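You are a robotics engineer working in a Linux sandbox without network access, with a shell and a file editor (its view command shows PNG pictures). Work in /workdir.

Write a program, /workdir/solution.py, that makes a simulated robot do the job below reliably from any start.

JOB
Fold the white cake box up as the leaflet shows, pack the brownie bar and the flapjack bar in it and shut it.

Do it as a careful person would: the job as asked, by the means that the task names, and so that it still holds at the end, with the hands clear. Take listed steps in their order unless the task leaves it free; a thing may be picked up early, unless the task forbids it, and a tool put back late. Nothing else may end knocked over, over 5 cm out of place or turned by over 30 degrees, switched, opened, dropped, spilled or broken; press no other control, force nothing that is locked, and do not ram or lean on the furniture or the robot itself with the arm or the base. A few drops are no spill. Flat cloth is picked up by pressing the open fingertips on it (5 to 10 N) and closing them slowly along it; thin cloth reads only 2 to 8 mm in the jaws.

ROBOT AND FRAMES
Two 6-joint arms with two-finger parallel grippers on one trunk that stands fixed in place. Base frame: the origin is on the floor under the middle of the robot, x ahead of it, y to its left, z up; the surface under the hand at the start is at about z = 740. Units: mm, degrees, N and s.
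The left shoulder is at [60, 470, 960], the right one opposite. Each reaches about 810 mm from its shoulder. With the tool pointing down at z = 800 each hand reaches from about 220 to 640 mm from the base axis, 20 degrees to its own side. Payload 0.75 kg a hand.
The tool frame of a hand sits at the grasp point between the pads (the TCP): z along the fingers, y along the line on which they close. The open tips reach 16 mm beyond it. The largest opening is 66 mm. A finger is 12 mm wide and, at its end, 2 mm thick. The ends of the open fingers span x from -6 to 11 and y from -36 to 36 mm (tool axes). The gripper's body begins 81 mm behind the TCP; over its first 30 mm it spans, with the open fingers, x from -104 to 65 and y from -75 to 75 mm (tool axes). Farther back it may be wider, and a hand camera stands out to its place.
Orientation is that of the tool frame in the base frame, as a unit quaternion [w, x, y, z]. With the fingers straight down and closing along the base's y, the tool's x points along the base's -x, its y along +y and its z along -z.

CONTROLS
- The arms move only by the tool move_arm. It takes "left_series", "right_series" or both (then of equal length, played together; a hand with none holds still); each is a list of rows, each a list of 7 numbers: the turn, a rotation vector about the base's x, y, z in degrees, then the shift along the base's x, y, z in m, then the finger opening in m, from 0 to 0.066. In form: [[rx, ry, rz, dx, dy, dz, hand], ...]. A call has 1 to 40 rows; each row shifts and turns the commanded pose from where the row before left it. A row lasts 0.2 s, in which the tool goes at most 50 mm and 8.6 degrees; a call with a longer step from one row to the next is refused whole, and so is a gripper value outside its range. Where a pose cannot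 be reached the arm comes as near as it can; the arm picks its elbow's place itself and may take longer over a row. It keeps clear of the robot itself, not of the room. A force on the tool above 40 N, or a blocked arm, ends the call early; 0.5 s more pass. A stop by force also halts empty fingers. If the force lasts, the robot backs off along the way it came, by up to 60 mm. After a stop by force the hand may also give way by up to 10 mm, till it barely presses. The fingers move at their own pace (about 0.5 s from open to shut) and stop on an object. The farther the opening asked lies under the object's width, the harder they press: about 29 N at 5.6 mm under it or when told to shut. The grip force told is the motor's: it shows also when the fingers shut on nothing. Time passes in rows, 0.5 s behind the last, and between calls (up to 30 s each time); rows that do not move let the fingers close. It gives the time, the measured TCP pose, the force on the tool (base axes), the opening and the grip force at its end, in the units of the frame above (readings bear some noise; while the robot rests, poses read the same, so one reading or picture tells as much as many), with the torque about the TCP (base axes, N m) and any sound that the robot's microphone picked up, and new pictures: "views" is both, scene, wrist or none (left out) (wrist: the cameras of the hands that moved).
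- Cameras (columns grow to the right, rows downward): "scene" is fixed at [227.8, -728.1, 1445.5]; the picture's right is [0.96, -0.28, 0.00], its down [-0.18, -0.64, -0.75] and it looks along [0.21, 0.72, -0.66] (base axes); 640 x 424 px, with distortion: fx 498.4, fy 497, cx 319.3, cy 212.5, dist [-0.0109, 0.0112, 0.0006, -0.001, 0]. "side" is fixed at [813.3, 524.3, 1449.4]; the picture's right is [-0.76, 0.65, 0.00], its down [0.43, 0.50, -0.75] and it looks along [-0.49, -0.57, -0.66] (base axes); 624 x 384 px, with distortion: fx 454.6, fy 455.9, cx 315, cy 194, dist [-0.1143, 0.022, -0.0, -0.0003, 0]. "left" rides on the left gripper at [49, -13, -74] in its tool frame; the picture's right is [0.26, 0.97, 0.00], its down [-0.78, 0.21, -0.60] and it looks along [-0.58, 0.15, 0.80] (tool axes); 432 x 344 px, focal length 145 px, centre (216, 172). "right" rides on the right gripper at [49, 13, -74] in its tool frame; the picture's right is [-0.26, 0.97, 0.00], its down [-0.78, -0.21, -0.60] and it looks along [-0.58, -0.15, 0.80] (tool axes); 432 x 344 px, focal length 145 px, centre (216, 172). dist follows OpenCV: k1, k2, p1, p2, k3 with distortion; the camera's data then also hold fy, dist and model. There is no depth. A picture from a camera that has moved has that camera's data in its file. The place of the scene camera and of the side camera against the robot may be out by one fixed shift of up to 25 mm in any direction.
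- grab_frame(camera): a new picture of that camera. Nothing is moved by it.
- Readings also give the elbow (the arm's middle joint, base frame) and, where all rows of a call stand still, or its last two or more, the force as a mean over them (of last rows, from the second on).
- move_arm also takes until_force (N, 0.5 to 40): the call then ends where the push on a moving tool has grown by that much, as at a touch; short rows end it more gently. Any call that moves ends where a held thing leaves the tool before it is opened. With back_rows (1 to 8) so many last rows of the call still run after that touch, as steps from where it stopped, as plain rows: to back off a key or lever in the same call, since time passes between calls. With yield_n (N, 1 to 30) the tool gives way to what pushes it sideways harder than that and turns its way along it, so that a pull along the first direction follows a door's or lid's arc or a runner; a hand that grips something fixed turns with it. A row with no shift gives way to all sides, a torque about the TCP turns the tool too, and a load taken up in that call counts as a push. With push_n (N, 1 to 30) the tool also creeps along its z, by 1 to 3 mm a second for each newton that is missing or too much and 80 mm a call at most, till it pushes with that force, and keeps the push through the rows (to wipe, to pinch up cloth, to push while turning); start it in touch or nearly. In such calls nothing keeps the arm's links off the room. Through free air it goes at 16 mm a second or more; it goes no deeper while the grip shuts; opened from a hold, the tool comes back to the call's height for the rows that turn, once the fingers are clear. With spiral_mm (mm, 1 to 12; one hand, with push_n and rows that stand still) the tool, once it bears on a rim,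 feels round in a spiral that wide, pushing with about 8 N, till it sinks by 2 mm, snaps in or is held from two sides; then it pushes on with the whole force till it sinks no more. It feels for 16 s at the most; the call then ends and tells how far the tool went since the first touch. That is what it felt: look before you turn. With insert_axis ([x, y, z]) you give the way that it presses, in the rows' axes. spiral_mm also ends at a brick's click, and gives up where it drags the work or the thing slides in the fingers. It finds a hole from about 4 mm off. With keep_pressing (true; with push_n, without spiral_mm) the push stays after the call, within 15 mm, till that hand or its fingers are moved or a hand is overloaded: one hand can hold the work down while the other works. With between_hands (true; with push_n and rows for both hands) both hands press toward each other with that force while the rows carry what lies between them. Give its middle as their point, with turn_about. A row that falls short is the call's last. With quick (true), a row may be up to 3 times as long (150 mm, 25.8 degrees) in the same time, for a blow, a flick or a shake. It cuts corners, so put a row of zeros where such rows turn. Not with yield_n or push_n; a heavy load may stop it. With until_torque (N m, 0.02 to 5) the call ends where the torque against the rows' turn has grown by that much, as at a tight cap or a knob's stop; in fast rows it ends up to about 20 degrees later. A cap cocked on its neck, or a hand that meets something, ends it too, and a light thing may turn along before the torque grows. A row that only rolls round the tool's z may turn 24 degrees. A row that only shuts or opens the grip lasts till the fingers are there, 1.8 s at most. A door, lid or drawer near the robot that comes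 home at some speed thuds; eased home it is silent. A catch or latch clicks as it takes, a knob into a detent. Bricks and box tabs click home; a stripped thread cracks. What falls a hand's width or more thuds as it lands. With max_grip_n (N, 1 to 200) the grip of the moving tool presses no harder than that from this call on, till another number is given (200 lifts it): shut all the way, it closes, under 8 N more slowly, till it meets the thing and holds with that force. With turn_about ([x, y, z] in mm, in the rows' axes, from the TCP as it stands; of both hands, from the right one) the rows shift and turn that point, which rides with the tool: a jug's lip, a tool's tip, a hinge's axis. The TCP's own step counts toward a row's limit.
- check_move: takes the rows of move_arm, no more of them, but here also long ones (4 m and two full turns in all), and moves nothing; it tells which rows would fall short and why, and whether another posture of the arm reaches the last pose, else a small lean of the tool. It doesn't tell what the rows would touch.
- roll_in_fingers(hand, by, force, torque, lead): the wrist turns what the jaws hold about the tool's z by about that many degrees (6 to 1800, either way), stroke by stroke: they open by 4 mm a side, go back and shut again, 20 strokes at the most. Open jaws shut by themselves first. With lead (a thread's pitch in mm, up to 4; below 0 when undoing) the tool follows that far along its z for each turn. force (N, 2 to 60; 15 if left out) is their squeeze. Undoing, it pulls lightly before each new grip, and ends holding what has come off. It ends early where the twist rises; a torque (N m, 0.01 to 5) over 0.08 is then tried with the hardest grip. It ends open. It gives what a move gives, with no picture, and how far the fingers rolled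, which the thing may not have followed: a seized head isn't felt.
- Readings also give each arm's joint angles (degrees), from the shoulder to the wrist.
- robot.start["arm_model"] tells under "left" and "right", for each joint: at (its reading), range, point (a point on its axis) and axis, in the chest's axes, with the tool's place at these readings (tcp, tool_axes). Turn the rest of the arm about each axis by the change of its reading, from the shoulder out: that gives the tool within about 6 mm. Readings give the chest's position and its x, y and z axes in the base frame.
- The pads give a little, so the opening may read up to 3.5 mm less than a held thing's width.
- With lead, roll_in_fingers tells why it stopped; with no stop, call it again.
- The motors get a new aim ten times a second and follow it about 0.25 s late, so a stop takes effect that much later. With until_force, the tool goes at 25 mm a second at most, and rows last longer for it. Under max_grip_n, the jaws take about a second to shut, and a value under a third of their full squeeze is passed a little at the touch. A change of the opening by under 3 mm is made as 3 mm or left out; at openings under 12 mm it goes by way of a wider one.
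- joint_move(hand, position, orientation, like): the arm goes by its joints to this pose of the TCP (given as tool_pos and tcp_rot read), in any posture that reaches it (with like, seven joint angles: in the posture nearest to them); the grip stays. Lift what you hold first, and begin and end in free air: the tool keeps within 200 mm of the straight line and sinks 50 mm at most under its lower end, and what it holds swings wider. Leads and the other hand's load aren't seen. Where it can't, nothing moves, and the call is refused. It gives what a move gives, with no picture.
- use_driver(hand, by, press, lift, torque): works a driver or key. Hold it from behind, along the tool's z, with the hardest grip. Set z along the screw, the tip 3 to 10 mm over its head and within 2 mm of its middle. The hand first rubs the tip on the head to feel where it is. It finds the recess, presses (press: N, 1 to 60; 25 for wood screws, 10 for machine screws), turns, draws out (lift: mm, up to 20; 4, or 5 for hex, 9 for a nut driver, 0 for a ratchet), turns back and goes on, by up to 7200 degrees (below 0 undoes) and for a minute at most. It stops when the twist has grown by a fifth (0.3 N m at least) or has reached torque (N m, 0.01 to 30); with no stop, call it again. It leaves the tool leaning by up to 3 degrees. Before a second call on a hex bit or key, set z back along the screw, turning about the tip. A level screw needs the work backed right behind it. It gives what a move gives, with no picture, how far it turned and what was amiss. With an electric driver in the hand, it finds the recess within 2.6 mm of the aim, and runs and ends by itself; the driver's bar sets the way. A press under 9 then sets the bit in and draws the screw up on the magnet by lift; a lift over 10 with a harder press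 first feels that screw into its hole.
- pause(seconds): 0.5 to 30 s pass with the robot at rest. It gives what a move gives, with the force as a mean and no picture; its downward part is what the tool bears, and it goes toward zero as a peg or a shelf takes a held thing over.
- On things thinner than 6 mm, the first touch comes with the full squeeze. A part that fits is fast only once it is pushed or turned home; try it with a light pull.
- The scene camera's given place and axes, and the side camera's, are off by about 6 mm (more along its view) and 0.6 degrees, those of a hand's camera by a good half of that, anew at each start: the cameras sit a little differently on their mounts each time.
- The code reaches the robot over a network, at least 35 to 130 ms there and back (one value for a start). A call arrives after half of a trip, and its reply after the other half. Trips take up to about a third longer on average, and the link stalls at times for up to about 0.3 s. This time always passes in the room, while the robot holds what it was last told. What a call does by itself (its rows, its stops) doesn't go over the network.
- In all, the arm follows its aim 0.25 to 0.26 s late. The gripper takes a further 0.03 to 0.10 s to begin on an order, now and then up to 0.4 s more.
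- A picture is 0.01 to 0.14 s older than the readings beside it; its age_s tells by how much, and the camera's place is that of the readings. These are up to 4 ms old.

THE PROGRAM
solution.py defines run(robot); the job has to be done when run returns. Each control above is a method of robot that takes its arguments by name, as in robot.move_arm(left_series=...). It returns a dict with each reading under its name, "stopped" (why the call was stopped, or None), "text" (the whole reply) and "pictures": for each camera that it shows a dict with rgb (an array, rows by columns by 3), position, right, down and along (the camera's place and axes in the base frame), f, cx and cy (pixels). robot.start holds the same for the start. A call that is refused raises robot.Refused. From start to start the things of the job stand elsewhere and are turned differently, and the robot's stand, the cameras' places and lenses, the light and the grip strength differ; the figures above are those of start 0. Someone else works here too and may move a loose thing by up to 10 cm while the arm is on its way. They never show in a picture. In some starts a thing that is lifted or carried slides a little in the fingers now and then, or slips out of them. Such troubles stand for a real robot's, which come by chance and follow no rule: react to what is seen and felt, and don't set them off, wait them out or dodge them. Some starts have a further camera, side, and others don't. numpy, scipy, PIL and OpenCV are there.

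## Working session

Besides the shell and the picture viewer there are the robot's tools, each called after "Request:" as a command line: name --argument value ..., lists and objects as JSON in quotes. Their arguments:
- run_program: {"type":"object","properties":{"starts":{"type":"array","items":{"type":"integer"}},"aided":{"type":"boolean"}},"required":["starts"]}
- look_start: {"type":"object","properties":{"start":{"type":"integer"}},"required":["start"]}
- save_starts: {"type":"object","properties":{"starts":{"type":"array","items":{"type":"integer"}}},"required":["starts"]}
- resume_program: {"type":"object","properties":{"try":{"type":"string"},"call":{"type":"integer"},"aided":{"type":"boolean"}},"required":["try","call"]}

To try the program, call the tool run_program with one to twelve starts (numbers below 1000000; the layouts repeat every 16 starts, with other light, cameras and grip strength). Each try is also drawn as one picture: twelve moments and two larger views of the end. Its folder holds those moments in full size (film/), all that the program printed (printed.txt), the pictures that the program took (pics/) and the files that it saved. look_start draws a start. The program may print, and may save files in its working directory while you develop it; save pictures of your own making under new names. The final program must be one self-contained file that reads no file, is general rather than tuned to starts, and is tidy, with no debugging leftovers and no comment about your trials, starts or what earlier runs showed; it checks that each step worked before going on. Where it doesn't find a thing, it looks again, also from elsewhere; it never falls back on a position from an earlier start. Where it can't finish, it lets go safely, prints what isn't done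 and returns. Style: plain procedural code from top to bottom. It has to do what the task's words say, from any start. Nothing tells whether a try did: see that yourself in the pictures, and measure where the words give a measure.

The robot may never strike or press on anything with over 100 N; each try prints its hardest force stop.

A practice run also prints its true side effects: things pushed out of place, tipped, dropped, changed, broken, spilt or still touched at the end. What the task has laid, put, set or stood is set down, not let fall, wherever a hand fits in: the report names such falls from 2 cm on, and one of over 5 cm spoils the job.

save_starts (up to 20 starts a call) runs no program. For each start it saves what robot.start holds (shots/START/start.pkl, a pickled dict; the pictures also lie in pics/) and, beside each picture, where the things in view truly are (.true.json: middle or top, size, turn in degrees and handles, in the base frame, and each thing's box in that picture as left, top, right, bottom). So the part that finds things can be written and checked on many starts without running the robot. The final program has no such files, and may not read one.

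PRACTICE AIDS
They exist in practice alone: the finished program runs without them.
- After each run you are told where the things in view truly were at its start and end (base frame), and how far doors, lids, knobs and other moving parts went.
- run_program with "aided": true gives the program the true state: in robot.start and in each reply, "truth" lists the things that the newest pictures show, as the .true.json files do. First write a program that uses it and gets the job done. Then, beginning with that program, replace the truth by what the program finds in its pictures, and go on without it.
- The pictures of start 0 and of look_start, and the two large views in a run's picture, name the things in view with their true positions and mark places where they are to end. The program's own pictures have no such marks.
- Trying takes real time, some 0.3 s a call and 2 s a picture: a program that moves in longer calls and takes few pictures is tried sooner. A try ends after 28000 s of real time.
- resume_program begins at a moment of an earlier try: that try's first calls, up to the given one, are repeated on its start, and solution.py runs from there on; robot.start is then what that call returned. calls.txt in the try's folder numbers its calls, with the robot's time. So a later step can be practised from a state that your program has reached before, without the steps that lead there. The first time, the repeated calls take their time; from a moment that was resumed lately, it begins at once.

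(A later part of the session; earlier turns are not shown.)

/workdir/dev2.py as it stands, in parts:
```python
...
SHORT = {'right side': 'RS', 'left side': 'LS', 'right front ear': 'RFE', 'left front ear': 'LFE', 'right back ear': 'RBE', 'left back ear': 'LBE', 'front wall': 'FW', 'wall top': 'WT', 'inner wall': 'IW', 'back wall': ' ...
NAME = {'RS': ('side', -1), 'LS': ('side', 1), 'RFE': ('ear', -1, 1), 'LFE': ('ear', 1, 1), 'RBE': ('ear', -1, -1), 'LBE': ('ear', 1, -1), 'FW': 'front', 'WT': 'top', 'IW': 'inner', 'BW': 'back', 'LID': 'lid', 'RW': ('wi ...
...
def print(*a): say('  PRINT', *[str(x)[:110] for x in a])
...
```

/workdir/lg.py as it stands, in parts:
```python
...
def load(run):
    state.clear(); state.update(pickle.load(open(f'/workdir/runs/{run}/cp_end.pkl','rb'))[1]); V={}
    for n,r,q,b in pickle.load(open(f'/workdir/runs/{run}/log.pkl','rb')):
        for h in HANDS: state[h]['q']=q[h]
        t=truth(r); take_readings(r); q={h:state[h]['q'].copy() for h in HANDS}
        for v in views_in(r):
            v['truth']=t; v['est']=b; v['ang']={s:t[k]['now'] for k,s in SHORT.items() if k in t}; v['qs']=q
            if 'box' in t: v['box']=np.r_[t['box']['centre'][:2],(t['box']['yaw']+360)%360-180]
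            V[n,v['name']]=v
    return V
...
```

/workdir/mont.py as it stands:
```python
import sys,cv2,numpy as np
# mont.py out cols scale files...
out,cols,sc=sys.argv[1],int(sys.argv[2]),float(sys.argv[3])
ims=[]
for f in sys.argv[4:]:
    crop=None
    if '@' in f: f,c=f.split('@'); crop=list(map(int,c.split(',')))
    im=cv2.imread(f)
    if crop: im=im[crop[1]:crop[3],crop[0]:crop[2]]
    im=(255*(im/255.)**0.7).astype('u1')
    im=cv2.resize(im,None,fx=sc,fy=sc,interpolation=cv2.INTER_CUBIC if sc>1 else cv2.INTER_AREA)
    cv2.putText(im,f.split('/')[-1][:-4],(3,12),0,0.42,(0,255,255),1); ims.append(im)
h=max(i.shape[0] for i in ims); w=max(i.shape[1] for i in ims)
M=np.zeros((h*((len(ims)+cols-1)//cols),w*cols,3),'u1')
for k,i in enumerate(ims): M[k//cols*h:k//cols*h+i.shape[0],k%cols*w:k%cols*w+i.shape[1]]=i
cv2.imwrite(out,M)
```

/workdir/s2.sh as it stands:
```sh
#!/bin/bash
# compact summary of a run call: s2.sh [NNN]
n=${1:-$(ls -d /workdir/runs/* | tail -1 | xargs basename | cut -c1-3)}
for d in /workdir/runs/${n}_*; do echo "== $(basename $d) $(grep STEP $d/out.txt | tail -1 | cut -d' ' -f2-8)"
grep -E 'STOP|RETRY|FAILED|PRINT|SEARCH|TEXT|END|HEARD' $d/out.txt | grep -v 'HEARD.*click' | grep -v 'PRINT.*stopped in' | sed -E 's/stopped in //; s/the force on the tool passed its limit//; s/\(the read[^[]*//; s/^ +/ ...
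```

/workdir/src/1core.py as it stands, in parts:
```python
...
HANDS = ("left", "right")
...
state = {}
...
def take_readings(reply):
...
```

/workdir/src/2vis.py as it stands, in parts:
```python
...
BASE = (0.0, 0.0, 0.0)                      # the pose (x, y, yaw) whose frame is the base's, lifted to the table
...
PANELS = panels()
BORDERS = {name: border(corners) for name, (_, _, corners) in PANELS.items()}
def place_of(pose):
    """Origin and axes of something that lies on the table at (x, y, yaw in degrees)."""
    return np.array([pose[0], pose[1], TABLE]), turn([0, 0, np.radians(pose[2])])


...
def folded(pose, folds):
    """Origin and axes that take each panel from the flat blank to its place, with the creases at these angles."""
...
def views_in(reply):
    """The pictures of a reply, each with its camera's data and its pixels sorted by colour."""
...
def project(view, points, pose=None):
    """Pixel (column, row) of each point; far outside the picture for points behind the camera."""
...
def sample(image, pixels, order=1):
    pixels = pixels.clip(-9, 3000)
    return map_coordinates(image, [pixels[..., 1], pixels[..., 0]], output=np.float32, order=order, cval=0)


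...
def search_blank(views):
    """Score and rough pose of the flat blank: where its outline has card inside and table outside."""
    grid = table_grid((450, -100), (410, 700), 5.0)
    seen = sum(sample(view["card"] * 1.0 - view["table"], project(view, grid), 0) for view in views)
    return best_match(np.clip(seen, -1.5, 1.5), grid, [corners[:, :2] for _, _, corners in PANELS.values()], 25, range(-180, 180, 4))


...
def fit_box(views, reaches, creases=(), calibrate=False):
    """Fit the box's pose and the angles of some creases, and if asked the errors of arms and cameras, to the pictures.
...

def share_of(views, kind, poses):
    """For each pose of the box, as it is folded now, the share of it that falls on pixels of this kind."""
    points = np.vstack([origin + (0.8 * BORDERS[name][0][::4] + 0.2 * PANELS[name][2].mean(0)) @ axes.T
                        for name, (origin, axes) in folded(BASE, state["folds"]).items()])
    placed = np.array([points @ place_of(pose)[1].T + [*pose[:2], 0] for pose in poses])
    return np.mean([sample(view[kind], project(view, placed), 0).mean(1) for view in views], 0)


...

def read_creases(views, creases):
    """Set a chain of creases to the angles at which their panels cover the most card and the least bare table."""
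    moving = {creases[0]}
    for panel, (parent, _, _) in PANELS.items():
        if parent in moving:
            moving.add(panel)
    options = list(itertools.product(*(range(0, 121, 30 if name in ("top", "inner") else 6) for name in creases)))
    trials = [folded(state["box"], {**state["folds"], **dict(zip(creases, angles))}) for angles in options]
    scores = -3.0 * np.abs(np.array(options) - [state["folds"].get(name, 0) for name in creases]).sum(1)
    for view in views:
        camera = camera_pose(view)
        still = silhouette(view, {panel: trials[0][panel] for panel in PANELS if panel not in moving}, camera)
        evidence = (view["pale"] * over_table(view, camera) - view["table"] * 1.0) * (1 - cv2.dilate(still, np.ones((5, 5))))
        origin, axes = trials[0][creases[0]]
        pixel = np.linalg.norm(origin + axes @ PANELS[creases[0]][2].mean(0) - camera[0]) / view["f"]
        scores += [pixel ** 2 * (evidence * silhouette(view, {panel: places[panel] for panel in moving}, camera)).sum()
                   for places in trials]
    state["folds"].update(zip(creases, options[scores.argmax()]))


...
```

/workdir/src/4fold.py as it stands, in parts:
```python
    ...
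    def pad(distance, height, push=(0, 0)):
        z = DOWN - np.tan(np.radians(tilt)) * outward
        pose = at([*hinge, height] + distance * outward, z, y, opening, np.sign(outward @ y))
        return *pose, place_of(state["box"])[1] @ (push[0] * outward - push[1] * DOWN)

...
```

Request:
run_program --starts '[6,9]' --aided true

```text
start 6: the program ran to its end; ended at 1192 s after 669 calls; force stops 1, the hardest at 40 N; side effects: none; picture: runs/064_start6/film.png
truly, at the start (base frame, mm): white cake box middle [420.0, -283.0, 741.0], turned 141.0 degrees; brownie bar middle [363.0, 2.0, 749.0], turned -88.0 degrees; white cake box inside top [419.0, -285.0, 743.0], turned 141.0 degrees; flapjack bar middle [526.0, -28.0, 749.0], turned 71.0 degrees; white cake box right back ear middle [265.0, -304.0, 741.0], turned to 0.0 degrees (shut 90.0, open 0.0); white cake box back wall middle [349.0, -372.0, 741.0], turned to -0.0 degrees (shut 90.0, open 0.0); white cake box right side middle [335.0, -216.0, 741.0], turned to -0.0 degrees (shut 90.0, open 0.0); white cake box right lid wing middle [203.0, -398.0, 741.0], turned to 0.0 degrees (shut 90.0, open 0.0); white cake box lid middle [281.0, -456.0, 741.0], turned to 0.0 degrees (shut 90.0, open 0.0); white cake box left back ear middle [433.0, -439.0, 741.0], turned to 0.0 degrees (shut 90.0, open 0.0); white cake box left side middle [504.0, -351.0, 741.0], turned to -0.0 degrees (shut 90.0, open 0.0); white cake box left lid wing middle [355.0, -520.0, 741.0], turned to 0.0 degrees (shut 90.0, open 0.0); white cake box right front ear middle [406.0, -128.0, 741.0], turned to -0.0 degrees (shut 90.0, open 0.0); white cake box front wall middle [490.0, -195.0, 741.0],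 turned to -0.0 degrees (shut 90.0, open 0.0); white cake box lid flap middle [216.0, -537.0, 741.0], turned to 0.0 degrees (shut 90.0, open 0.0); leaflet middle [505.0, -550.0, 873.0], turned -132.0 degrees
truly, at the end (base frame, mm): white cake box middle [398.0, 76.0, 741.0], turned 178.0 degrees; brownie bar middle [401.0, 100.0, 752.0], turned -92.0 degrees; white cake box inside top [398.0, 75.0, 743.0], turned 178.0 degrees; flapjack bar middle [401.0, 36.0, 752.0], turned 89.0 degrees; white cake box wall top middle [401.0, 160.0, 794.0], turned to 92.1 degrees (shut 90.0, open 0.0); white cake box right front ear middle [349.0, 161.0, 768.0], turned to 89.6 degrees (shut 90.0, open 0.0); white cake box front wall middle [401.0, 163.0, 768.0], turned to 89.5 degrees (shut 90.0, open 0.0); white cake box lid flap middle [401.0, 152.0, 772.0], turned to 86.9 degrees (shut 90.0, open 0.0); white cake box inner wall middle [401.0, 156.0, 768.0], turned to 87.5 degrees (shut 90.0, open 0.0); white cake box left front ear middle [453.0, 158.0, 767.0], turned to 89.6 degrees (shut 90.0, open 0.0); white cake box lid middle [398.0, 69.0, 794.0], turned to 92.5 degrees (shut 90.0, open 0.0); white cake box right lid wing middle [323.0, 75.0, 774.0], turned to 95.5 degrees (shut 90.0, open 0.0); white cake box right side middle [317.0, 79.0, 768.0], turned to 89.6 degrees (shut 90.0, open 0.0); white cake box left lid wing middle [472.0, 70.0, 774.0], turned to 97.6 degrees (shut 90.0, open 0.0); leaflet middle [505.0, -550.0, 873.0], turned -132.0 degrees; white cake box left side middle [479.0, 73.0, 768.0], turned to 91.4 degrees (shut 90.0, open 0.0)
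truly, parts that move: white cake box right back ear turns from 90 (shut) to 0 (open) degrees: 0 at the start, -65.6 to 150.2 on the way, 89.5 at the end; white cake box back wall turns from 90 (shut) to 0 (open) degrees: -0 at the start, -0.5 to 90.5 on the way, 87.6 at the end; white cake box right side turns from 90 (shut) to 0 (open) degrees: -0 at the start, -0 to 157 on the way, 89.6 at the end; white cake box right lid wing turns from 90 (shut) to 0 (open) degrees: 0 at the start, 0 to 160.4 on the way, 95.5 at the end; white cake box lid turns from 90 (shut) to 0 (open) degrees: 0 at the start, 0 to 92.5 on the way, 92.5 at the end; white cake box left back ear turns from 90 (shut) to 0 (open) degrees: 0 at the start, -55.4 to 151.7 on the way, 89.5 at the end; white cake box left side turns from 90 (shut) to 0 (open) degrees: -0 at the start, -0 to 154.1 on the way, 91.4 at the end; white cake box left lid wing turns from 90 (shut) to 0 (open) degrees: 0 at the start, 0 to 164.1 on the way, 97.6 at the end

start 9: the program ran to its end; ended at 293 s after 188 calls; force stops 0; side effects: none; picture: runs/064_start9/film.png
truly, at the start (base frame, mm): white cake box middle [292.0, -20.0, 741.0], turned -151.0 degrees; brownie bar middle [293.0, 217.0, 749.0], turned 57.0 degrees; white cake box inside top [293.0, -22.0, 743.0], turned -151.0 degrees; flapjack bar middle [421.0, 198.0, 749.0], turned 5.0 degrees; white cake box back wall middle [347.0, -119.0, 741.0], turned to -0.0 degrees (shut 90.0, open 0.0); white cake box right side middle [198.0, -73.0, 741.0], turned to -0.0 degrees (shut 90.0, open 0.0); white cake box right back ear middle [253.0, -171.0, 741.0], turned to 0.0 degrees (shut 90.0, open 0.0); white cake box left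 side middle [386.0, 33.0, 741.0], turned to -0.0 degrees (shut 90.0, open 0.0); white cake box front wall middle [236.0, 79.0, 741.0], turned to -0.0 degrees (shut 90.0, open 0.0); white cake box left back ear middle [441.0, -65.0, 741.0], turned to 0.0 degrees (shut 90.0, open 0.0); white cake box right front ear middle [142.0, 25.0, 741.0], turned to -0.0 degrees (shut 90.0, open 0.0); white cake box wall top middle [221.0, 105.0, 741.0], turned to -0.0 degrees (shut 90.0, open 0.0); white cake box left front ear middle [330.0, 131.0, 741.0], turned to -0.0 degrees (shut 90.0, open 0.0); white cake box lid middle [401.0, -213.0, 741.0], turned to 0.0 degrees (shut 90.0, open 0.0); white cake box inner wall middle [207.0, 130.0, 741.0], turned to -0.0 degrees (shut 90.0, open 0.0); white cake box right lid wing middle [317.0, -264.0, 741.0], turned to 0.0 degrees (shut 90.0, open 0.0)
truly, at the end (base frame, mm): white cake box middle [303.0, -9.0, 742.0], turned -149.0 degrees; brownie bar middle [430.0, 321.0, 749.0], turned 86.0 degrees; white cake box inside top [304.0, -11.0, 743.0], turned -149.0 degrees; flapjack bar middle [549.0, 287.0, 749.0], turned -93.0 degrees; white cake box right lid wing middle [334.0, -252.0, 742.0], turned to 0.0 degrees (shut 90.0, open 0.0); white cake box lid flap middle [469.0, -289.0, 742.0], turned to 0.0 degrees (shut 90.0, open 0.0); white cake box lid middle [416.0, -200.0, 741.0], turned to 0.0 degrees (shut 90.0, open 0.0); white cake box right back ear middle [268.0, -161.0, 742.0], turned to 0.0 degrees (shut 90.0, open 0.0); white cake box left front ear middle [339.0, 142.0, 742.0], turned to 0.0 degrees (shut 90.0, open 0.0); white cake box back wall middle [361.0, -107.0, 742.0], turned to -0.0 degrees (shut 90.0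, open 0.0); white cake box inner wall middle [215.0, 139.0, 742.0], turned to -0.0 degrees (shut 90.0, open 0.0); white cake box wall top middle [230.0, 114.0, 742.0], turned to -0.0 degrees (shut 90.0, open 0.0); white cake box left lid wing middle [502.0, -153.0, 742.0], turned to 0.1 degrees (shut 90.0, open 0.0); white cake box front wall middle [246.0, 88.0, 742.0], turned to 0.0 degrees (shut 90.0, open 0.0); white cake box left side middle [396.0, 46.0, 742.0], turned to 0.0 degrees (shut 90.0, open 0.0); white cake box right side middle [210.0, -65.0, 742.0], turned to 0.0 degrees (shut 90.0, open 0.0)
truly, parts that move: white cake box back wall turns from 90 (shut) to 0 (open) degrees: -0 at the start, -0 to -0 on the way, -0 at the end; white cake box right side turns from 90 (shut) to 0 (open) degrees: -0 at the start, -0 to -0 on the way, 0 at the end; white cake box right back ear turns from 90 (shut) to 0 (open) degrees: 0 at the start, 0 to 0 on the way, 0 at the end; white cake box left side turns from 90 (shut) to 0 (open) degrees: -0 at the start, -0 to -0 on the way, 0 at the end; white cake box front wall turns from 90 (shut) to 0 (open) degrees: -0 at the start, -0 to -0 on the way, 0 at the end; white cake box left back ear turns from 90 (shut) to 0 (open) degrees: 0 at the start, 0 to 0 on the way, 0 at the end; white cake box right front ear turns from 90 (shut) to 0 (open) degrees: -0 at the start, -0 to -0 on the way, -0 at the end; white cake box wall top turns from 90 (shut) to 0 (open) degrees: -0 at the start, -0 to -0 on the way, -0 at the end
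```

```bash
cd /workdir; ./s2.sh; grep -E 'STEP' runs/064_start6/out.txt | cut -c1-170; grep -E 'located|ear' runs/064_start6/out.txt | grep -oE 'bare .* \||ear .*' | tr '\n' ' '; echo; head -50 runs/064_start9/out.txt | cut -c1-150
```

```text
== 064_start6 28 shut ok call 669 t=1191 cpu=2
RETRY bring_blank 1
RETRY bring_blank 2
STOP 465 raise_back:1234>hold:961>bear:250 row 4 (left hand):  at 40 N [ 1. -0. -0.] [ 4. -0.  0.]
RETRY raise_back 1
END RS=90 LS=91 RFE=90 LFE=90 RBE=88 LBE=90 FW=90 WT=92 IW=88 BW=41 LID=92 RW=96 LW=98 LF=87 [ 2. 24. 12.] [  4. -40.  12.]
== 064_start9 2 bring_blank FAILED call 187 t=292 cpu=8
PRINT Cut short: the right hand can't reach [392.  59. 758.]
RETRY bring_blank 1
PRINT Cut short: the right hand can't reach [394.  58. 758.]
RETRY bring_blank 2
PRINT Cut short: the right hand can't reach [378.  60. 758.]
RETRY bring_blank 3
PRINT Cut short: the right hand can't reach [369.  71. 758.]
RETRY bring_blank 4
PRINT Cut short: the right hand can't reach [357.  81. 758.]
RETRY bring_blank 5
PRINT Cut short: the right hand can't reach [356.  81. 758.]
RETRY bring_blank 6
PRINT Cut short: the right hand can't reach [345.  79. 758.]
STEP 2 bring_blank FAILED call 187 t=292 cpu=8 peak 23 r bring_blank:935>slide:910 | 
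END RS=0 LS=0 RFE=-0 LFE=0 RBE=0 LBE=0 FW=0 WT=-0 IW=-0 BW=-0 LID=0 RW=0 LW=0 LF=0 [279. 217.   9.] [363. 127.   9.]
STEP 0 calibrate ok call 12 t=60 cpu=2 peak 26 l calibrate:725 | 
STEP 1 choose_places ok call 13 t=60 cpu=0 peak 0 l calibrate:725 |  [390. -70.   0.] [405. -40.   0.] [405.  60.   0.]
STEP 2 bring_blank ok call 135 t=237 cpu=8 peak 28 l bring_blank:931>clear_bars:887>carry_bar:839 | 
STEP 3 calibrate ok call 155 t=312 cpu=4 peak 29 l calibrate:725 | 
STEP 4 lift_flap RS ok call 169 t=335 cpu=0 peak 26 r lift_flap:986 | RS=17
STEP 5 lift_flap LS ok call 185 t=356 cpu=0 peak 35 r lift_flap:986 | LS=18
STEP 6 fold_flap RS ok call 207 t=397 cpu=1 peak 24 r fold_flap:1045>fold_over:1023 | 
STEP 7 fold_flap LS ok call 221 t=424 cpu=1 peak 28 r fold_flap:1045>fold_over:1019 | 
STEP 8 fold_ear 1 -1 ok call 241 t=458 cpu=1 peak 24 l fold_ear:1065>hold:961>bear:250 | LBE=90
STEP 9 fold_ear -1 -1 ok call 252 t=482 cpu=0 peak 22 l fold_ear:1069 | RS=90 RBE=88
STEP 10 draw_box ok call 274 t=519 cpu=1 peak 24 l draw_box:1081>hold:961>bear:250 | 
STEP 11 fold_ear 1 1 ok call 292 t=552 cpu=1 peak 28 l fold_ear:1072 | LFE=88
STEP 12 fold_ear -1 1 ok call 303 t=576 cpu=0 peak 25 r fold_ear:1072 | RFE=91
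STEP 13 lift_flap IW ok call 318 t=596 cpu=0 peak 36 l lift_flap:995 | IW=5
STEP 14 lift_flap IW ok call 332 t=612 cpu=0 peak 35 l lift_flap:995 | IW=12
STEP 15 raise_front ok call 345 t=631 cpu=1 peak 26 r raise_front:1109 | 
STEP 16 roll_front ok call 372 t=672 cpu=1 peak 38 l roll_front:1135>seat_tabs:1151>grip:257 | 
STEP 17 shift_box ok call 397 t=708 cpu=1 peak 27 l shift_box:1190>take_front:1181>settle:281 | 
STEP 18 lift_flap RW ok call 409 t=726 cpu=0 peak 34 r lift_flap:986 | RW=18
STEP 19 lift_flap LW ok call 421 t=742 cpu=0 peak 30 r lift_flap:994 | LW=18
STEP 20 lift_flap LF ok call 437 t=763 cpu=0 peak 31 r lift_flap:986 | LF=18
STEP 21 raise_back ok call 515 t=898 cpu=3 peak 34 l raise_back:1234>hold:958 | 
STEP 22 fold_flap RW ok call 529 t=928 cpu=1 peak 17 l fold_flap:1042>fold_over:1024>dwell:262 | 
STEP 23 fold_flap LW ok call 543 t=953 cpu=1 peak 22 r fold_flap:1042>fold_over:1019 | 
STEP 24 fold_flap LF ok call 557 t=980 cpu=1 peak 18 l fold_flap:1039>fold_over:1023 | 
STEP 25 stand_lid ok call 586 t=1041 cpu=2 peak 25 l stand_lid:1246>rest:709>let_go:702 | 
STEP 26 pack brownie 22 ok call 608 t=1074 cpu=1 peak 25 l pack:1276>carry_bar:839 | BW=41
STEP 27 pack flapjack -40 ok call 628 t=1107 cpu=1 peak 26 l pack:1276>carry_bar:839 | 
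STEP 28 shut ok call 669 t=1191 cpu=2 peak 22 l shut:1331>tuck_flap:1317 | 
bare 0.000 | bare 0.000 | bare 0.000 | bare 0.000 | bare 0.000 | bare 0.000 | bare 0.000 | bare 0.000 | bare 0.000 | bare 0.000 | bare 0.000 | bare 0.000 RS 16/17 | bare 0.000 | bare 0.000 RS 93/93 | bare 0.000 LS 17/18 | bare 0.008 LS 90/90 | bare 0.008 | bare 0.010 | ear LBE 90/90 ear 1 -1 ok call 241 t=458 cpu=1 peak 24 l fold_ear:1065>hold:961>bear:250 | LBE=90 bare 0.001 | ear RBE 85/88 ear -1 -1 ok call 252 t=482 cpu=0 peak 22 l fold_ear:1069 | RS=90 RBE=88 bare 0.001 | bare 0.000 | bare 0.000 | bare 0.007 | ear LFE 85/88 ear 1 1 ok call 292 t=552 cpu=1 peak 28 l fold_ear:1072 | LFE=88 bare 0.000 | ear RFE 90/91 ear -1 1 ok call 303 t=576 cpu=0 peak 25 r fold_ear:1072 | RFE=91 bare 0.000 | bare 0.000 | bare 0.000 FW -2/-0 | bare 0.000 FW 45/46 | bare 0.000 FW 95/90 WT 93/90 IW 92/90 | bare 0.000 | bare 0.000 | bare 0.000 | bare 0.000 | bare 0.000 | bare 0.000 | bare 0.004 BW 96/90 LID 14/19 | bare 0.000 | bare 0.000 BW 1/-0 | bare 0.000 | bare 0.000 | bare 0.004 BW 96/90 LID 13/19 | bare 0.000 | bare 0.000 RW 14/18 | bare 0.000 RW 102/96 | bare 0.000 LW 14/18 | bare 0.000 LW 102/98 | bare 0.000 LF 15/19 | bare 0.000 LF 72/69 | bare 0.000 BW 3/0 LID -2/2 | bare 0.035 | bare 0.001 BW 42/0 LID 4/8 | bare 0.003 | bare 0.001 | bare 0.000 BW 41/41 LID 5/8 | bare 0.001 | bare 0.008 BW 86/41 LID 92/92 | 
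  #11 bar brownie 0.72 [305. 216.  60.] true [293.0, 217.0, 749.0] 57.00 0
  #11 bar flapjack 0.56 [431. 206.   4.] true [421.0, 198.0, 749.0] 5.00 0
STEP 0 calibrate ok call 12 t=61 cpu=2 peak 24 l calibrate:725 | 
STEP 1 choose_places ok call 13 t=61 cpu=0 peak 0 l calibrate:725 |  [ 390. -100.    0.] [390. -20.   0.] [390. 100.   0.]
  #20 located [ 390.5 -145.6 -150.2] dbox [-98.5 125.6 179.2] bare 0.023 | 
  #21 bar brownie 0.67 [305. 216.  60.] true [293.0, 217.0, 749.0] 57.00 0
  #21 bar flapjack 0.51 [432. 206.   7.] true [421.0, 198.0, 749.0] 5.00 0
  #22 bar flapjack 0.76 [427. 207.   8.] true [421.0, 198.0, 749.0] 5.00 0
  plan ('left', array([305., 216.,  60.]), array([430., 330.,  90.]), (0, 0))
  plan ('left', array([305., 216.,  60.]), array([430., 330.,  90.]), (0, 0))
  #25 bar brownie 0.72 [298. 222.  60.] true [293.0, 217.0, 749.0] 57.00 0
  #29 grip carry_bar:851 41.20 3.10
  #34 bar brownie 0.39 [440. 330.  92.] true [430.0, 321.0, 749.0] 86.00 0
  #35 bar brownie 0.67 [433. 331.  89.] true [430.0, 321.0, 749.0] 86.00 0
  #35 bar flapjack 0.51 [461. 218. 158.] true [447.0, 207.0, 749.0] 154.00 0
  #36 bar flapjack 0.76 [454. 216. 156.] true [447.0, 207.0, 749.0] 154.00 0
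  plan ('left', array([454., 216., 156.]), array([550., 300.,  90.]), (0, 0))
  plan ('left', array([454., 216., 156.]), array([550., 300.,  90.]), (0, 0))
  #39 bar flapjack 0.72 [453. 215. 156.] true [447.0, 207.0, 749.0] 154.00 0
  #42 grip carry_bar:851 44.10 4.40
  #47 bar brownie 0.41 [444. 329.  89.] true [430.0, 321.0, 749.0] 86.00 0
  #48 bar brownie 0.68 [432. 331.  90.] true [430.0, 321.0, 749.0] 86.00 0
  #48 bar flapjack 0.37 [567. 295.  87.] true [549.0, 287.0, 749.0] 87.00 0
  #49 bar flapjack 0.71 [552. 301.  90.] true [549.0, 287.0, 749.0] 87.00 0
  #54 located [ 390.7 -145.8 -150.7] dbox [-98.7 125.8 179.7] bare 0.008 | 
  PRINT Cut short: the right hand can't reach [392.  59. 758.]
  #58 grip back_off:1364 0.00 23.60
  RETRY bring_blank 1
  #67 located [ 389.8 -145.8 -150.7] dbox [-97.8 125.8 179.7] bare 0.024 | 
  #68 bar brownie 0.42 [444. 328.  89.] true [430.0, 321.0, 749.0] 86.00 0
  #69 bar brownie 0.69 [432. 331.  90.] true [430.0, 321.0, 749.0] 86.00 0
  #69 bar flapjack 0.38 [566. 295.  87.] true [549.0, 287.0, 749.0] 87.00 0
  #70 bar flapjack 0.71 [552. 301.  90.] true [549.0, 287.0, 749.0] 87.00 0
  #75 located [ 390.1 -145.4 -150.8] dbox [-98.1 125.4 179.8] bare 0.008 | 
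  PRINT Cut short: the right hand can't reach [394.  58. 758.]
  #79 grip back_off:1364 0.00 26.20
  RETRY bring_blank 2
  #88 located [ 394.1 -142.6 -150.4] dbox [-99.1 125.6 180.4] bare 0.021 | 
  #89 bar brownie 0.40 [444. 328.  89.] true [430.0, 321.0, 749.0] 86.00 0
  #90 bar brownie 0.68 [432. 331.  90.] true [430.0, 321.0, 749.0] 86.00 0
  #90 bar flapjack 0.35 [567. 295.  87.] true [549.0, 287.0, 749.0] 87.00 0
  #91 bar flapjack 0.72 [552. 301.  90.] true [549.0, 287.0, 749.0] 87.00 0
  #96 located [ 394.5 -142.3 -150.3] dbox [-99.5 125.3 180.3] bare 0.008 | 
  PRINT Cut short: the right hand can't reach [378.  60. 758.]
  #100 grip back_off:1364 0.00 25.30
  RETRY bring_blank 3
  #109 located [ 395.9 -141.3 -150.1] dbox [-98.9 125.3 180.1] bare 0.023 | 
  #110 bar brownie 0.40 [444. 328.  89.] true [430.0, 321.0, 749.0] 86.00 0
  #111 bar brownie 0.68 [432. 331.  89.] true [430.0, 321.0, 749.0] 86.00 0
  #111 bar flapjack 0.36 [566. 296.  89.] true [549.0, 287.0, 749.0] 87.00 0
```

```bash
cd /workdir; ls runs/064_start9/pics | head -24 | tr '\n' ' '; cd runs/064_start9/pics; python3 /workdir/mont.py /workdir/v/a.png 3 1.0 $(ls *.png | head -13 | sed -n '1,4p;8p;13p')
```

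```text
000_left.json 000_left.png 000_right.json 000_right.png 000_scene.json 000_scene.png 000_side.json 000_side.png 001_left.json 001_left.png 001_right.json 001_right.png 001_scene.json 001_scene.png 002_left.json 002_left.png 003_left.json 003_left.png 005_left.json 005_left.png 007_left.json 007_left.png 008_left.json 008_left.png 
```

View /workdir/v/a.png

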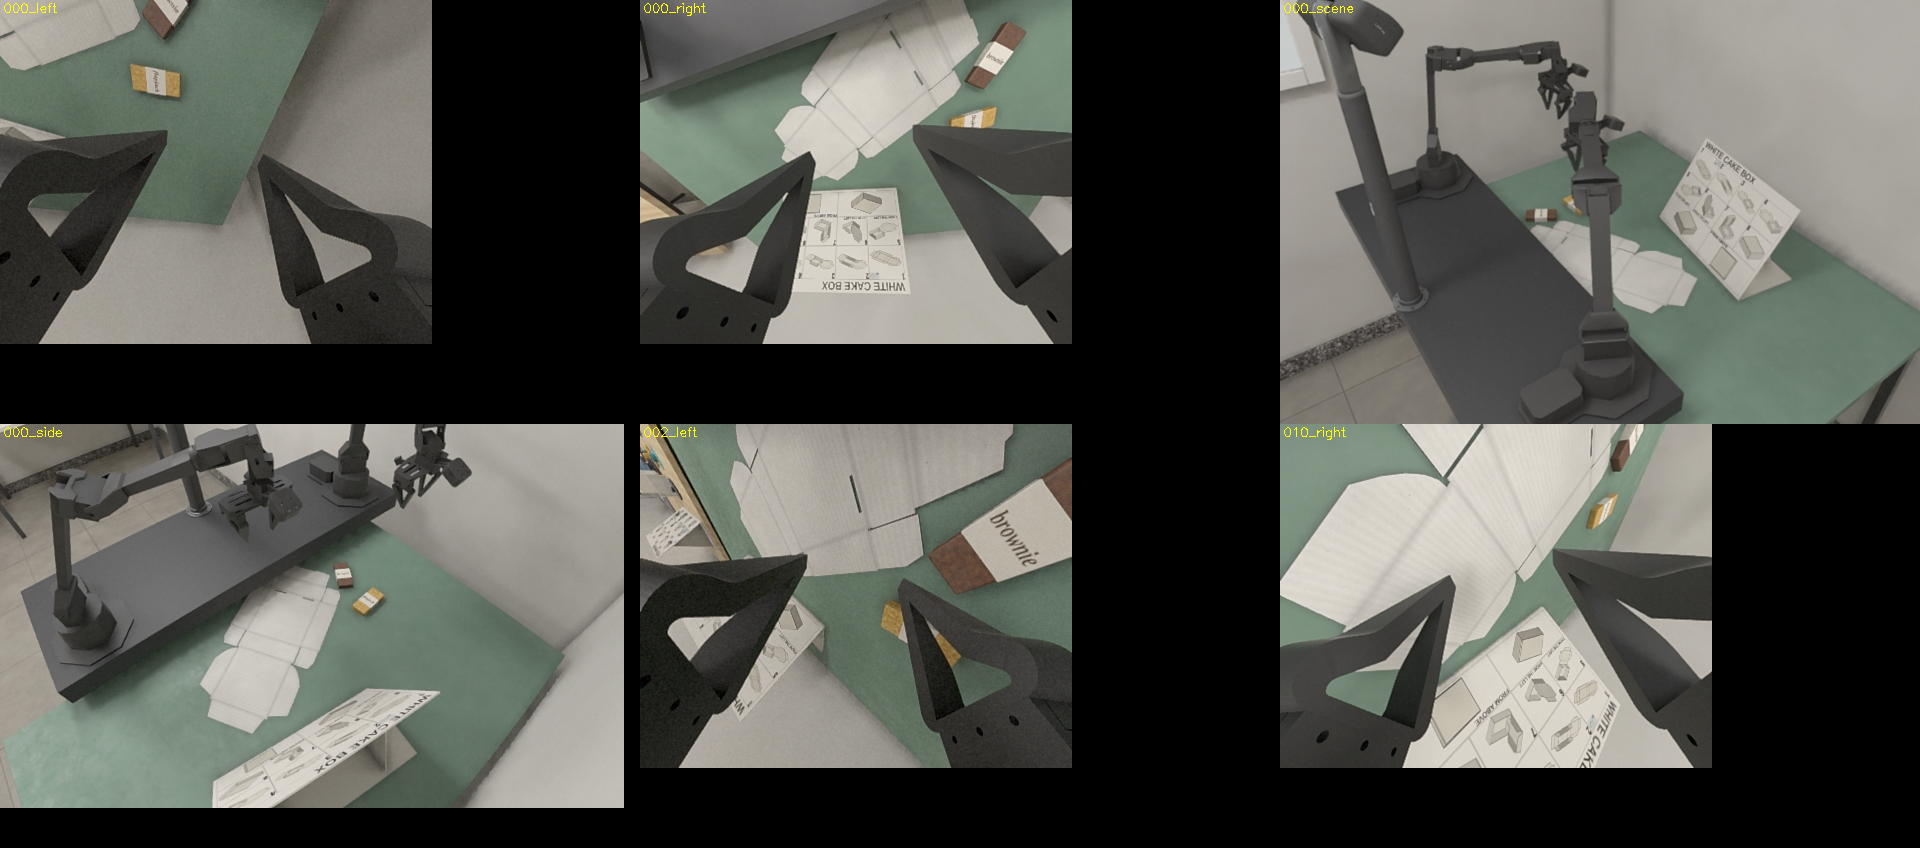

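```bash
cd /workdir; cat > lg2.py <<'E'
# offline access to a run's log (new harness)
import pickle,sys,glob
exec(''.join(open(f).read() for f in sorted(glob.glob('/workdir/src/*.py'))))
np.set_printoptions(precision=1,suppress=True,linewidth=250)
exec('\n'.join(l for l in open('/workdir/dev2.py') if l.startswith(('SHORT','NAME'))))
def truth(r):
    t = r.get('truth', [])
    if isinstance(t, dict): t = t['things']
    return {a['name'].replace('white cake box ', '').replace('white cake ', ''): a for a in t}
def load(run,cp='end'):
    state.clear(); state.update(pickle.load(open(f'/workdir/runs/{run}/cp_{cp}.pkl','rb'))[1]); V={}
    for n,r,q,b,f,w in pickle.load(open(f'/workdir/runs/{run}/log.pkl','rb')):
        for h in HANDS: state[h]['q']=q[h]
        t=truth(r); take_readings(r)
        for v in views_in(r):
            v.update(truth=t,est=b,folds=f,where=w,ang={s:t[k]['now'] for k,s in SHORT.items() if k in t})
            if 'box' in t: v['box']=np.r_[t['box']['centre'][:2],(t['box']['yaw']+360)%360-180]
            V[n,v['name']]=v
    return V
def groups(V):
    """Each look: call, views, and the pose and folds that the program had after it."""
    keys=sorted(V)
    for n,c in keys:
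        if c=='scene' and (n+1,'left') in V and (n+2,'right') in V:
            nxt=[V[k] for k in keys if k[0]>n+2]
            yield n+2,[V[n,'scene'],V[n+1,'left'],V[n+2,'right']]
def draw(v,s=2):
    im=cv2.resize((255*(v['rgb']/255)**.7).astype('u1')[...,::-1].copy(),None,fx=s,fy=s)
    for n,(o,A) in folded(state['box'],state['folds']).items():
        for p in project(v,o+BORDERS[n][0]@A.T):
            if abs(p).max()<2000: cv2.circle(im,tuple(((p+.5)*s).astype(int).tolist()),1,(0,0,255),-1)
    return im
E
python3 - <<'E'
s=open('/workdir/src/2vis.py').read()
a=s.index('def share_of'); b=s.index('def read_creases')
s=s[:a]+'''def cover_of(views, poses):
    """For each pose of the box, as it is folded now, the shares of it that fall on card and on bare table."""
    points = []
    for name, (origin, axes) in folded(BASE, state["folds"]).items():
        rim = BORDERS[name][0][::3]
        inward = PANELS[name][2].mean(0) - rim
        points.append(origin + (rim + 6 * inward / np.linalg.norm(inward, axis=1)[:, None]) @ axes.T)
    points = np.vstack(points)
    placed = np.array([points @ place_of(pose)[1].T + [*pose[:2], 0] for pose in poses])
    pixels = [project(view, placed) for view in views]
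    return [np.mean([sample(view[kind], spots, 0).mean(1) for view, spots in zip(views, pixels)], 0) for kind in ("pale", "table")]


def search_box(views):
    """The pose, within a good hand's width of the last, at which the box covers the most card and the least table."""
    pose = state["box"]
    for steps in ((20, 20, 6), (4, 4, 1.2)):
        poses = pose + np.array(list(itertools.product(range(-7, 8), repeat=3))) * steps
        card, table = cover_of(views, poses)
        pose = poses[np.argmax(card - 5 * table)]
    return pose


'''+s[b:]
s=s.replace('25, range(-180, 180, 4))','25, range(-80, 81, 4))')
open('/workdir/src/2vis.py','w').write(s)
E
cat > t10.py <<'E'
exec(open('lg2.py').read())
import time
rng=np.random.default_rng(0)
for run in sys.argv[1:]:
    V=load(run); ang={}
    for n,vs in groups(V):
        for v in vs: ang.update(v['ang'])
        if n<150 and n%3: continue
        state['folds']=dict(vs[0]['folds']); 
        for s,a in ang.items():
            if abs(a-state['folds'].get(NAME[s],0))>15 and s in vs[0]['ang']: state['folds'][NAME[s]]=a
        state['box']=vs[0]['box'].copy(); a0=fit_box(vs,(20,14,8,4,3)); good=state['box'].copy(); c,t=cover_of(vs,[good]); out=f"{n} {vs[0]['where'].split('>')[-3][:10]:10s} {t[0]/(c[0]+t[0]):.3f} {a0} |"
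        for r in (25,45,90):
            a=rng.uniform(0,6.28); state['box']=start=good+[r*np.cos(a),r*np.sin(a),rng.normal()*r/8]; fit_box(vs,(14,8,4,3)); e=np.abs(state['box']-good).max(); c,t=cover_of(vs,[state['box']])
            if e>3:
                out+=f' e{e:.0f}:{t[0]/(c[0]+t[0]):.3f}'
                if r==90: state['box']=start; state['box']=search_box(vs); fit_box(vs,(14,8,4,3)); out+=f' found {np.abs(state["box"]-good).max():.0f}'
        print(out)
E
time python3 t10.py 064_start6
```

```text
69 slide:907  0.000 [149  81  18] | e22:0.096 e69:0.099 found 0
84 bring_blan 0.000 [209  78 165] | e13:0.054 e83:0.357 found 0
87 find_blank 0.000 [209  79 167] | e73:0.424 found 0
96 slide:907  0.000 [133  70  25] | e32:0.136 e55:0.093 found 0
111 bring_blan 0.000 [244  90 194] | e54:0.135 found 0
114 find_blank 0.000 [243  92 194] | e40:0.101 e64:0.287 found 0
123 slide:907  0.000 [197  78  30] |
160 lift_flap: 0.000 [214  99  88] | e113:0.211 found 0
174 lift_flap: 0.000 [175  82  77] | e40:0.033 e71:0.285 found 0
188 fold_flap: 0.000 [198  86  69] | e82:0.252 found 0
192 hold:957   0.000 [174  67  63] | e54:0.170 found 0
206 fold_flap: 0.000 [177  18  97] | e48:0.362 found 0
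210 fold_flap: 0.000 [177  17 101] | e15:0.129 e50:0.303 found 0
220 fold_flap: 0.014 [182   7  81] | e44:0.153 e48:0.288 found 0
227 hold:957   0.017 [170  24  81] | e60:0.477 found 0
234 fold_ear:1 0.027 [176  21  51] | e32:0.359 e91:0.432 found 0
245 fold_ear:1 0.009 [151  22   9] | e4:0.045 e89:0.394 found 0
262 hold:957   0.004 [169  19 141] | e29:0.128 e87:0.330 found 0
273 draw_box:1 0.000 [163 122 157] | e51:0.161 found 0
278 hold:957   0.000 [134 116   2] | e12:0.129 e95:0.218 found 0
285 fold_ear:1 0.017 [130  32   0] | e44:0.368 e100:0.165 found 0
296 fold_ear:1 0.000 [144  23   0] | e23:0.201 e76:0.407 found 0
307 lift_flap: 0.000 [129  36   0] | e52:0.251 found 0
322 lift_flap: 0.004 [135  23   0] | e4:0.042 e52:0.243 found 56
335 raise_fron 0.000 [132  28   0] | e57:0.295 found 0
344 raise_fron 0.000 [162  27   0] | e47:0.440 found 0
371 roll_front 0.000 [131 171   0] | e68:0.619 found 0
381 take_front 0.033 [ 94  39 103] | e6:0.000 e110:0.442 found 6
396 shift_box: 0.000 [171 199 143] | e6:0.038 e54:0.202 found 0
402 lift_flap: 0.000 [154 206  85] | e47:0.100 found 0
414 lift_flap: 0.000 [143 198  34] | e3:0.002 e74:0.077 found 0
426 lift_flap: 0.000 [159 203  45] | e27:0.200 e46:0.312 found 0
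441 hold:957   0.000 [121   2  46] | e5:0.077 e45:0.251 e80:0.453 found 0
453 raise_back 0.011 [70  0 19] | e41:0.129 e79:0.324 found 33
462 hold:957   0.000 [142  12   5] | e10:0.150 e110:0.100 found 0
474 raise_back 0.000 [174 196 123] | e73:0.300 found 0
479 lift_flap: 0.000 [172 195  44] | e71:0.324 found 0
489 hold:957   0.003 [137   3  42] | e16:0.088 e98:0.344 found 0
501 raise_back 0.007 [106   0  23] | e44:0.295 e86:0.217 found 32
510 hold:957   0.000 [144   8   6] | e47:0.164 e85:0.241 found 0
518 fold_flap: 0.000 [140   2  11] | e46:0.222 e48:0.367 found 0
528 fold_flap: 0.000 [108   4  65] | e37:0.302 e66:0.434 found 0
532 fold_flap: 0.000 [104   3  62] | e63:0.402 found 0
542 fold_flap: 0.000 [89  1 27] | e28:0.110 e89:0.418 found 0
546 fold_flap: 0.000 [92  2 23] | e62:0.245 e59:0.295 found 77
556 fold_flap: 0.003 [101   1  13] | e23:0.053 e88:0.375 found 0
563 stand_lid: 0.000 [117 179 116] | e61:0.256 found 0
568 take_front 0.098 [51 45  0] | e6:0.073 e78:0.252 found 247
585 stand_lid: 0.132 [ 48 141  21] | e37:0.334 e63:0.337 found 173
590 pack:1272  0.006 [ 84 153  41] | e67:0.231 found 0
612 pack:1272  0.000 [ 82 156  38] | e4:0.005 e58:0.272 found 0
632 is_shut:13 0.002 [ 96 150  35] | e76:0.347 found 0
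636 lead_lid:1 0.006 [85 43 41] | e17:0.196 e68:0.275 found 0
668 is_shut:13 0.012 [103 195  69] | e23:0.248 e92:0.532 found 0
real	1m8.856s
user	1m2.942s
sys	0m4.467s
```

```bash
cd /workdir; cat > t11.py <<'E'
exec(open('lg2.py').read())
V=load(sys.argv[1]); rows=[]
for n in map(int,sys.argv[2:]):
    vs=[vs for m,vs in groups(V) if m==n][0]; nxt=[V[k] for k in sorted(V) if k[0]>n][0]
    state['folds']=vs[0]['folds']; state['box']=vs[0]['est']; fit_box(vs,(14,8,4,3)); print(state['box'],vs[0]['box'],vs[0]['ang'],{k:round(a) for k,a in state['folds'].items()})
    ims=[]
    for v in vs:
        v['rgb'][v['table']]*=[.6,1,.6]; im=draw(v,1.2); ims.append(np.pad(im,((0,520-im.shape[0]),(0,0),(0,0))))
    rows.append(np.hstack(ims))
cv2.imwrite('v/a.png',np.vstack(rows))
E
python3 t11.py 064_start6 568
```

```text
[401.6  74.7  -0.8] [401.  64.  -1.] {'RS': 89.4, 'LS': 90.4, 'RFE': 89.6, 'LFE': 89.6, 'LBE': 89.5, 'FW': 89.5, 'WT': 88.8, 'IW': 90.4, 'LID': 2.2, 'RW': 95.6, 'LW': 97.7, 'LF': 69.0} {('side', -1): 93, ('side', 1): 90, ('ear', -1, -1): 85, ('ear', -1, 1): 90, ('ear', 1, -1): 90, ('ear', 1, 1): 85, 'inner': 92, 'front': 95, 'top': 93, ('wing', -1): 102, ('wing', 1): 102, 'flap': 72, 'back': 3, 'lid': -2}
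```

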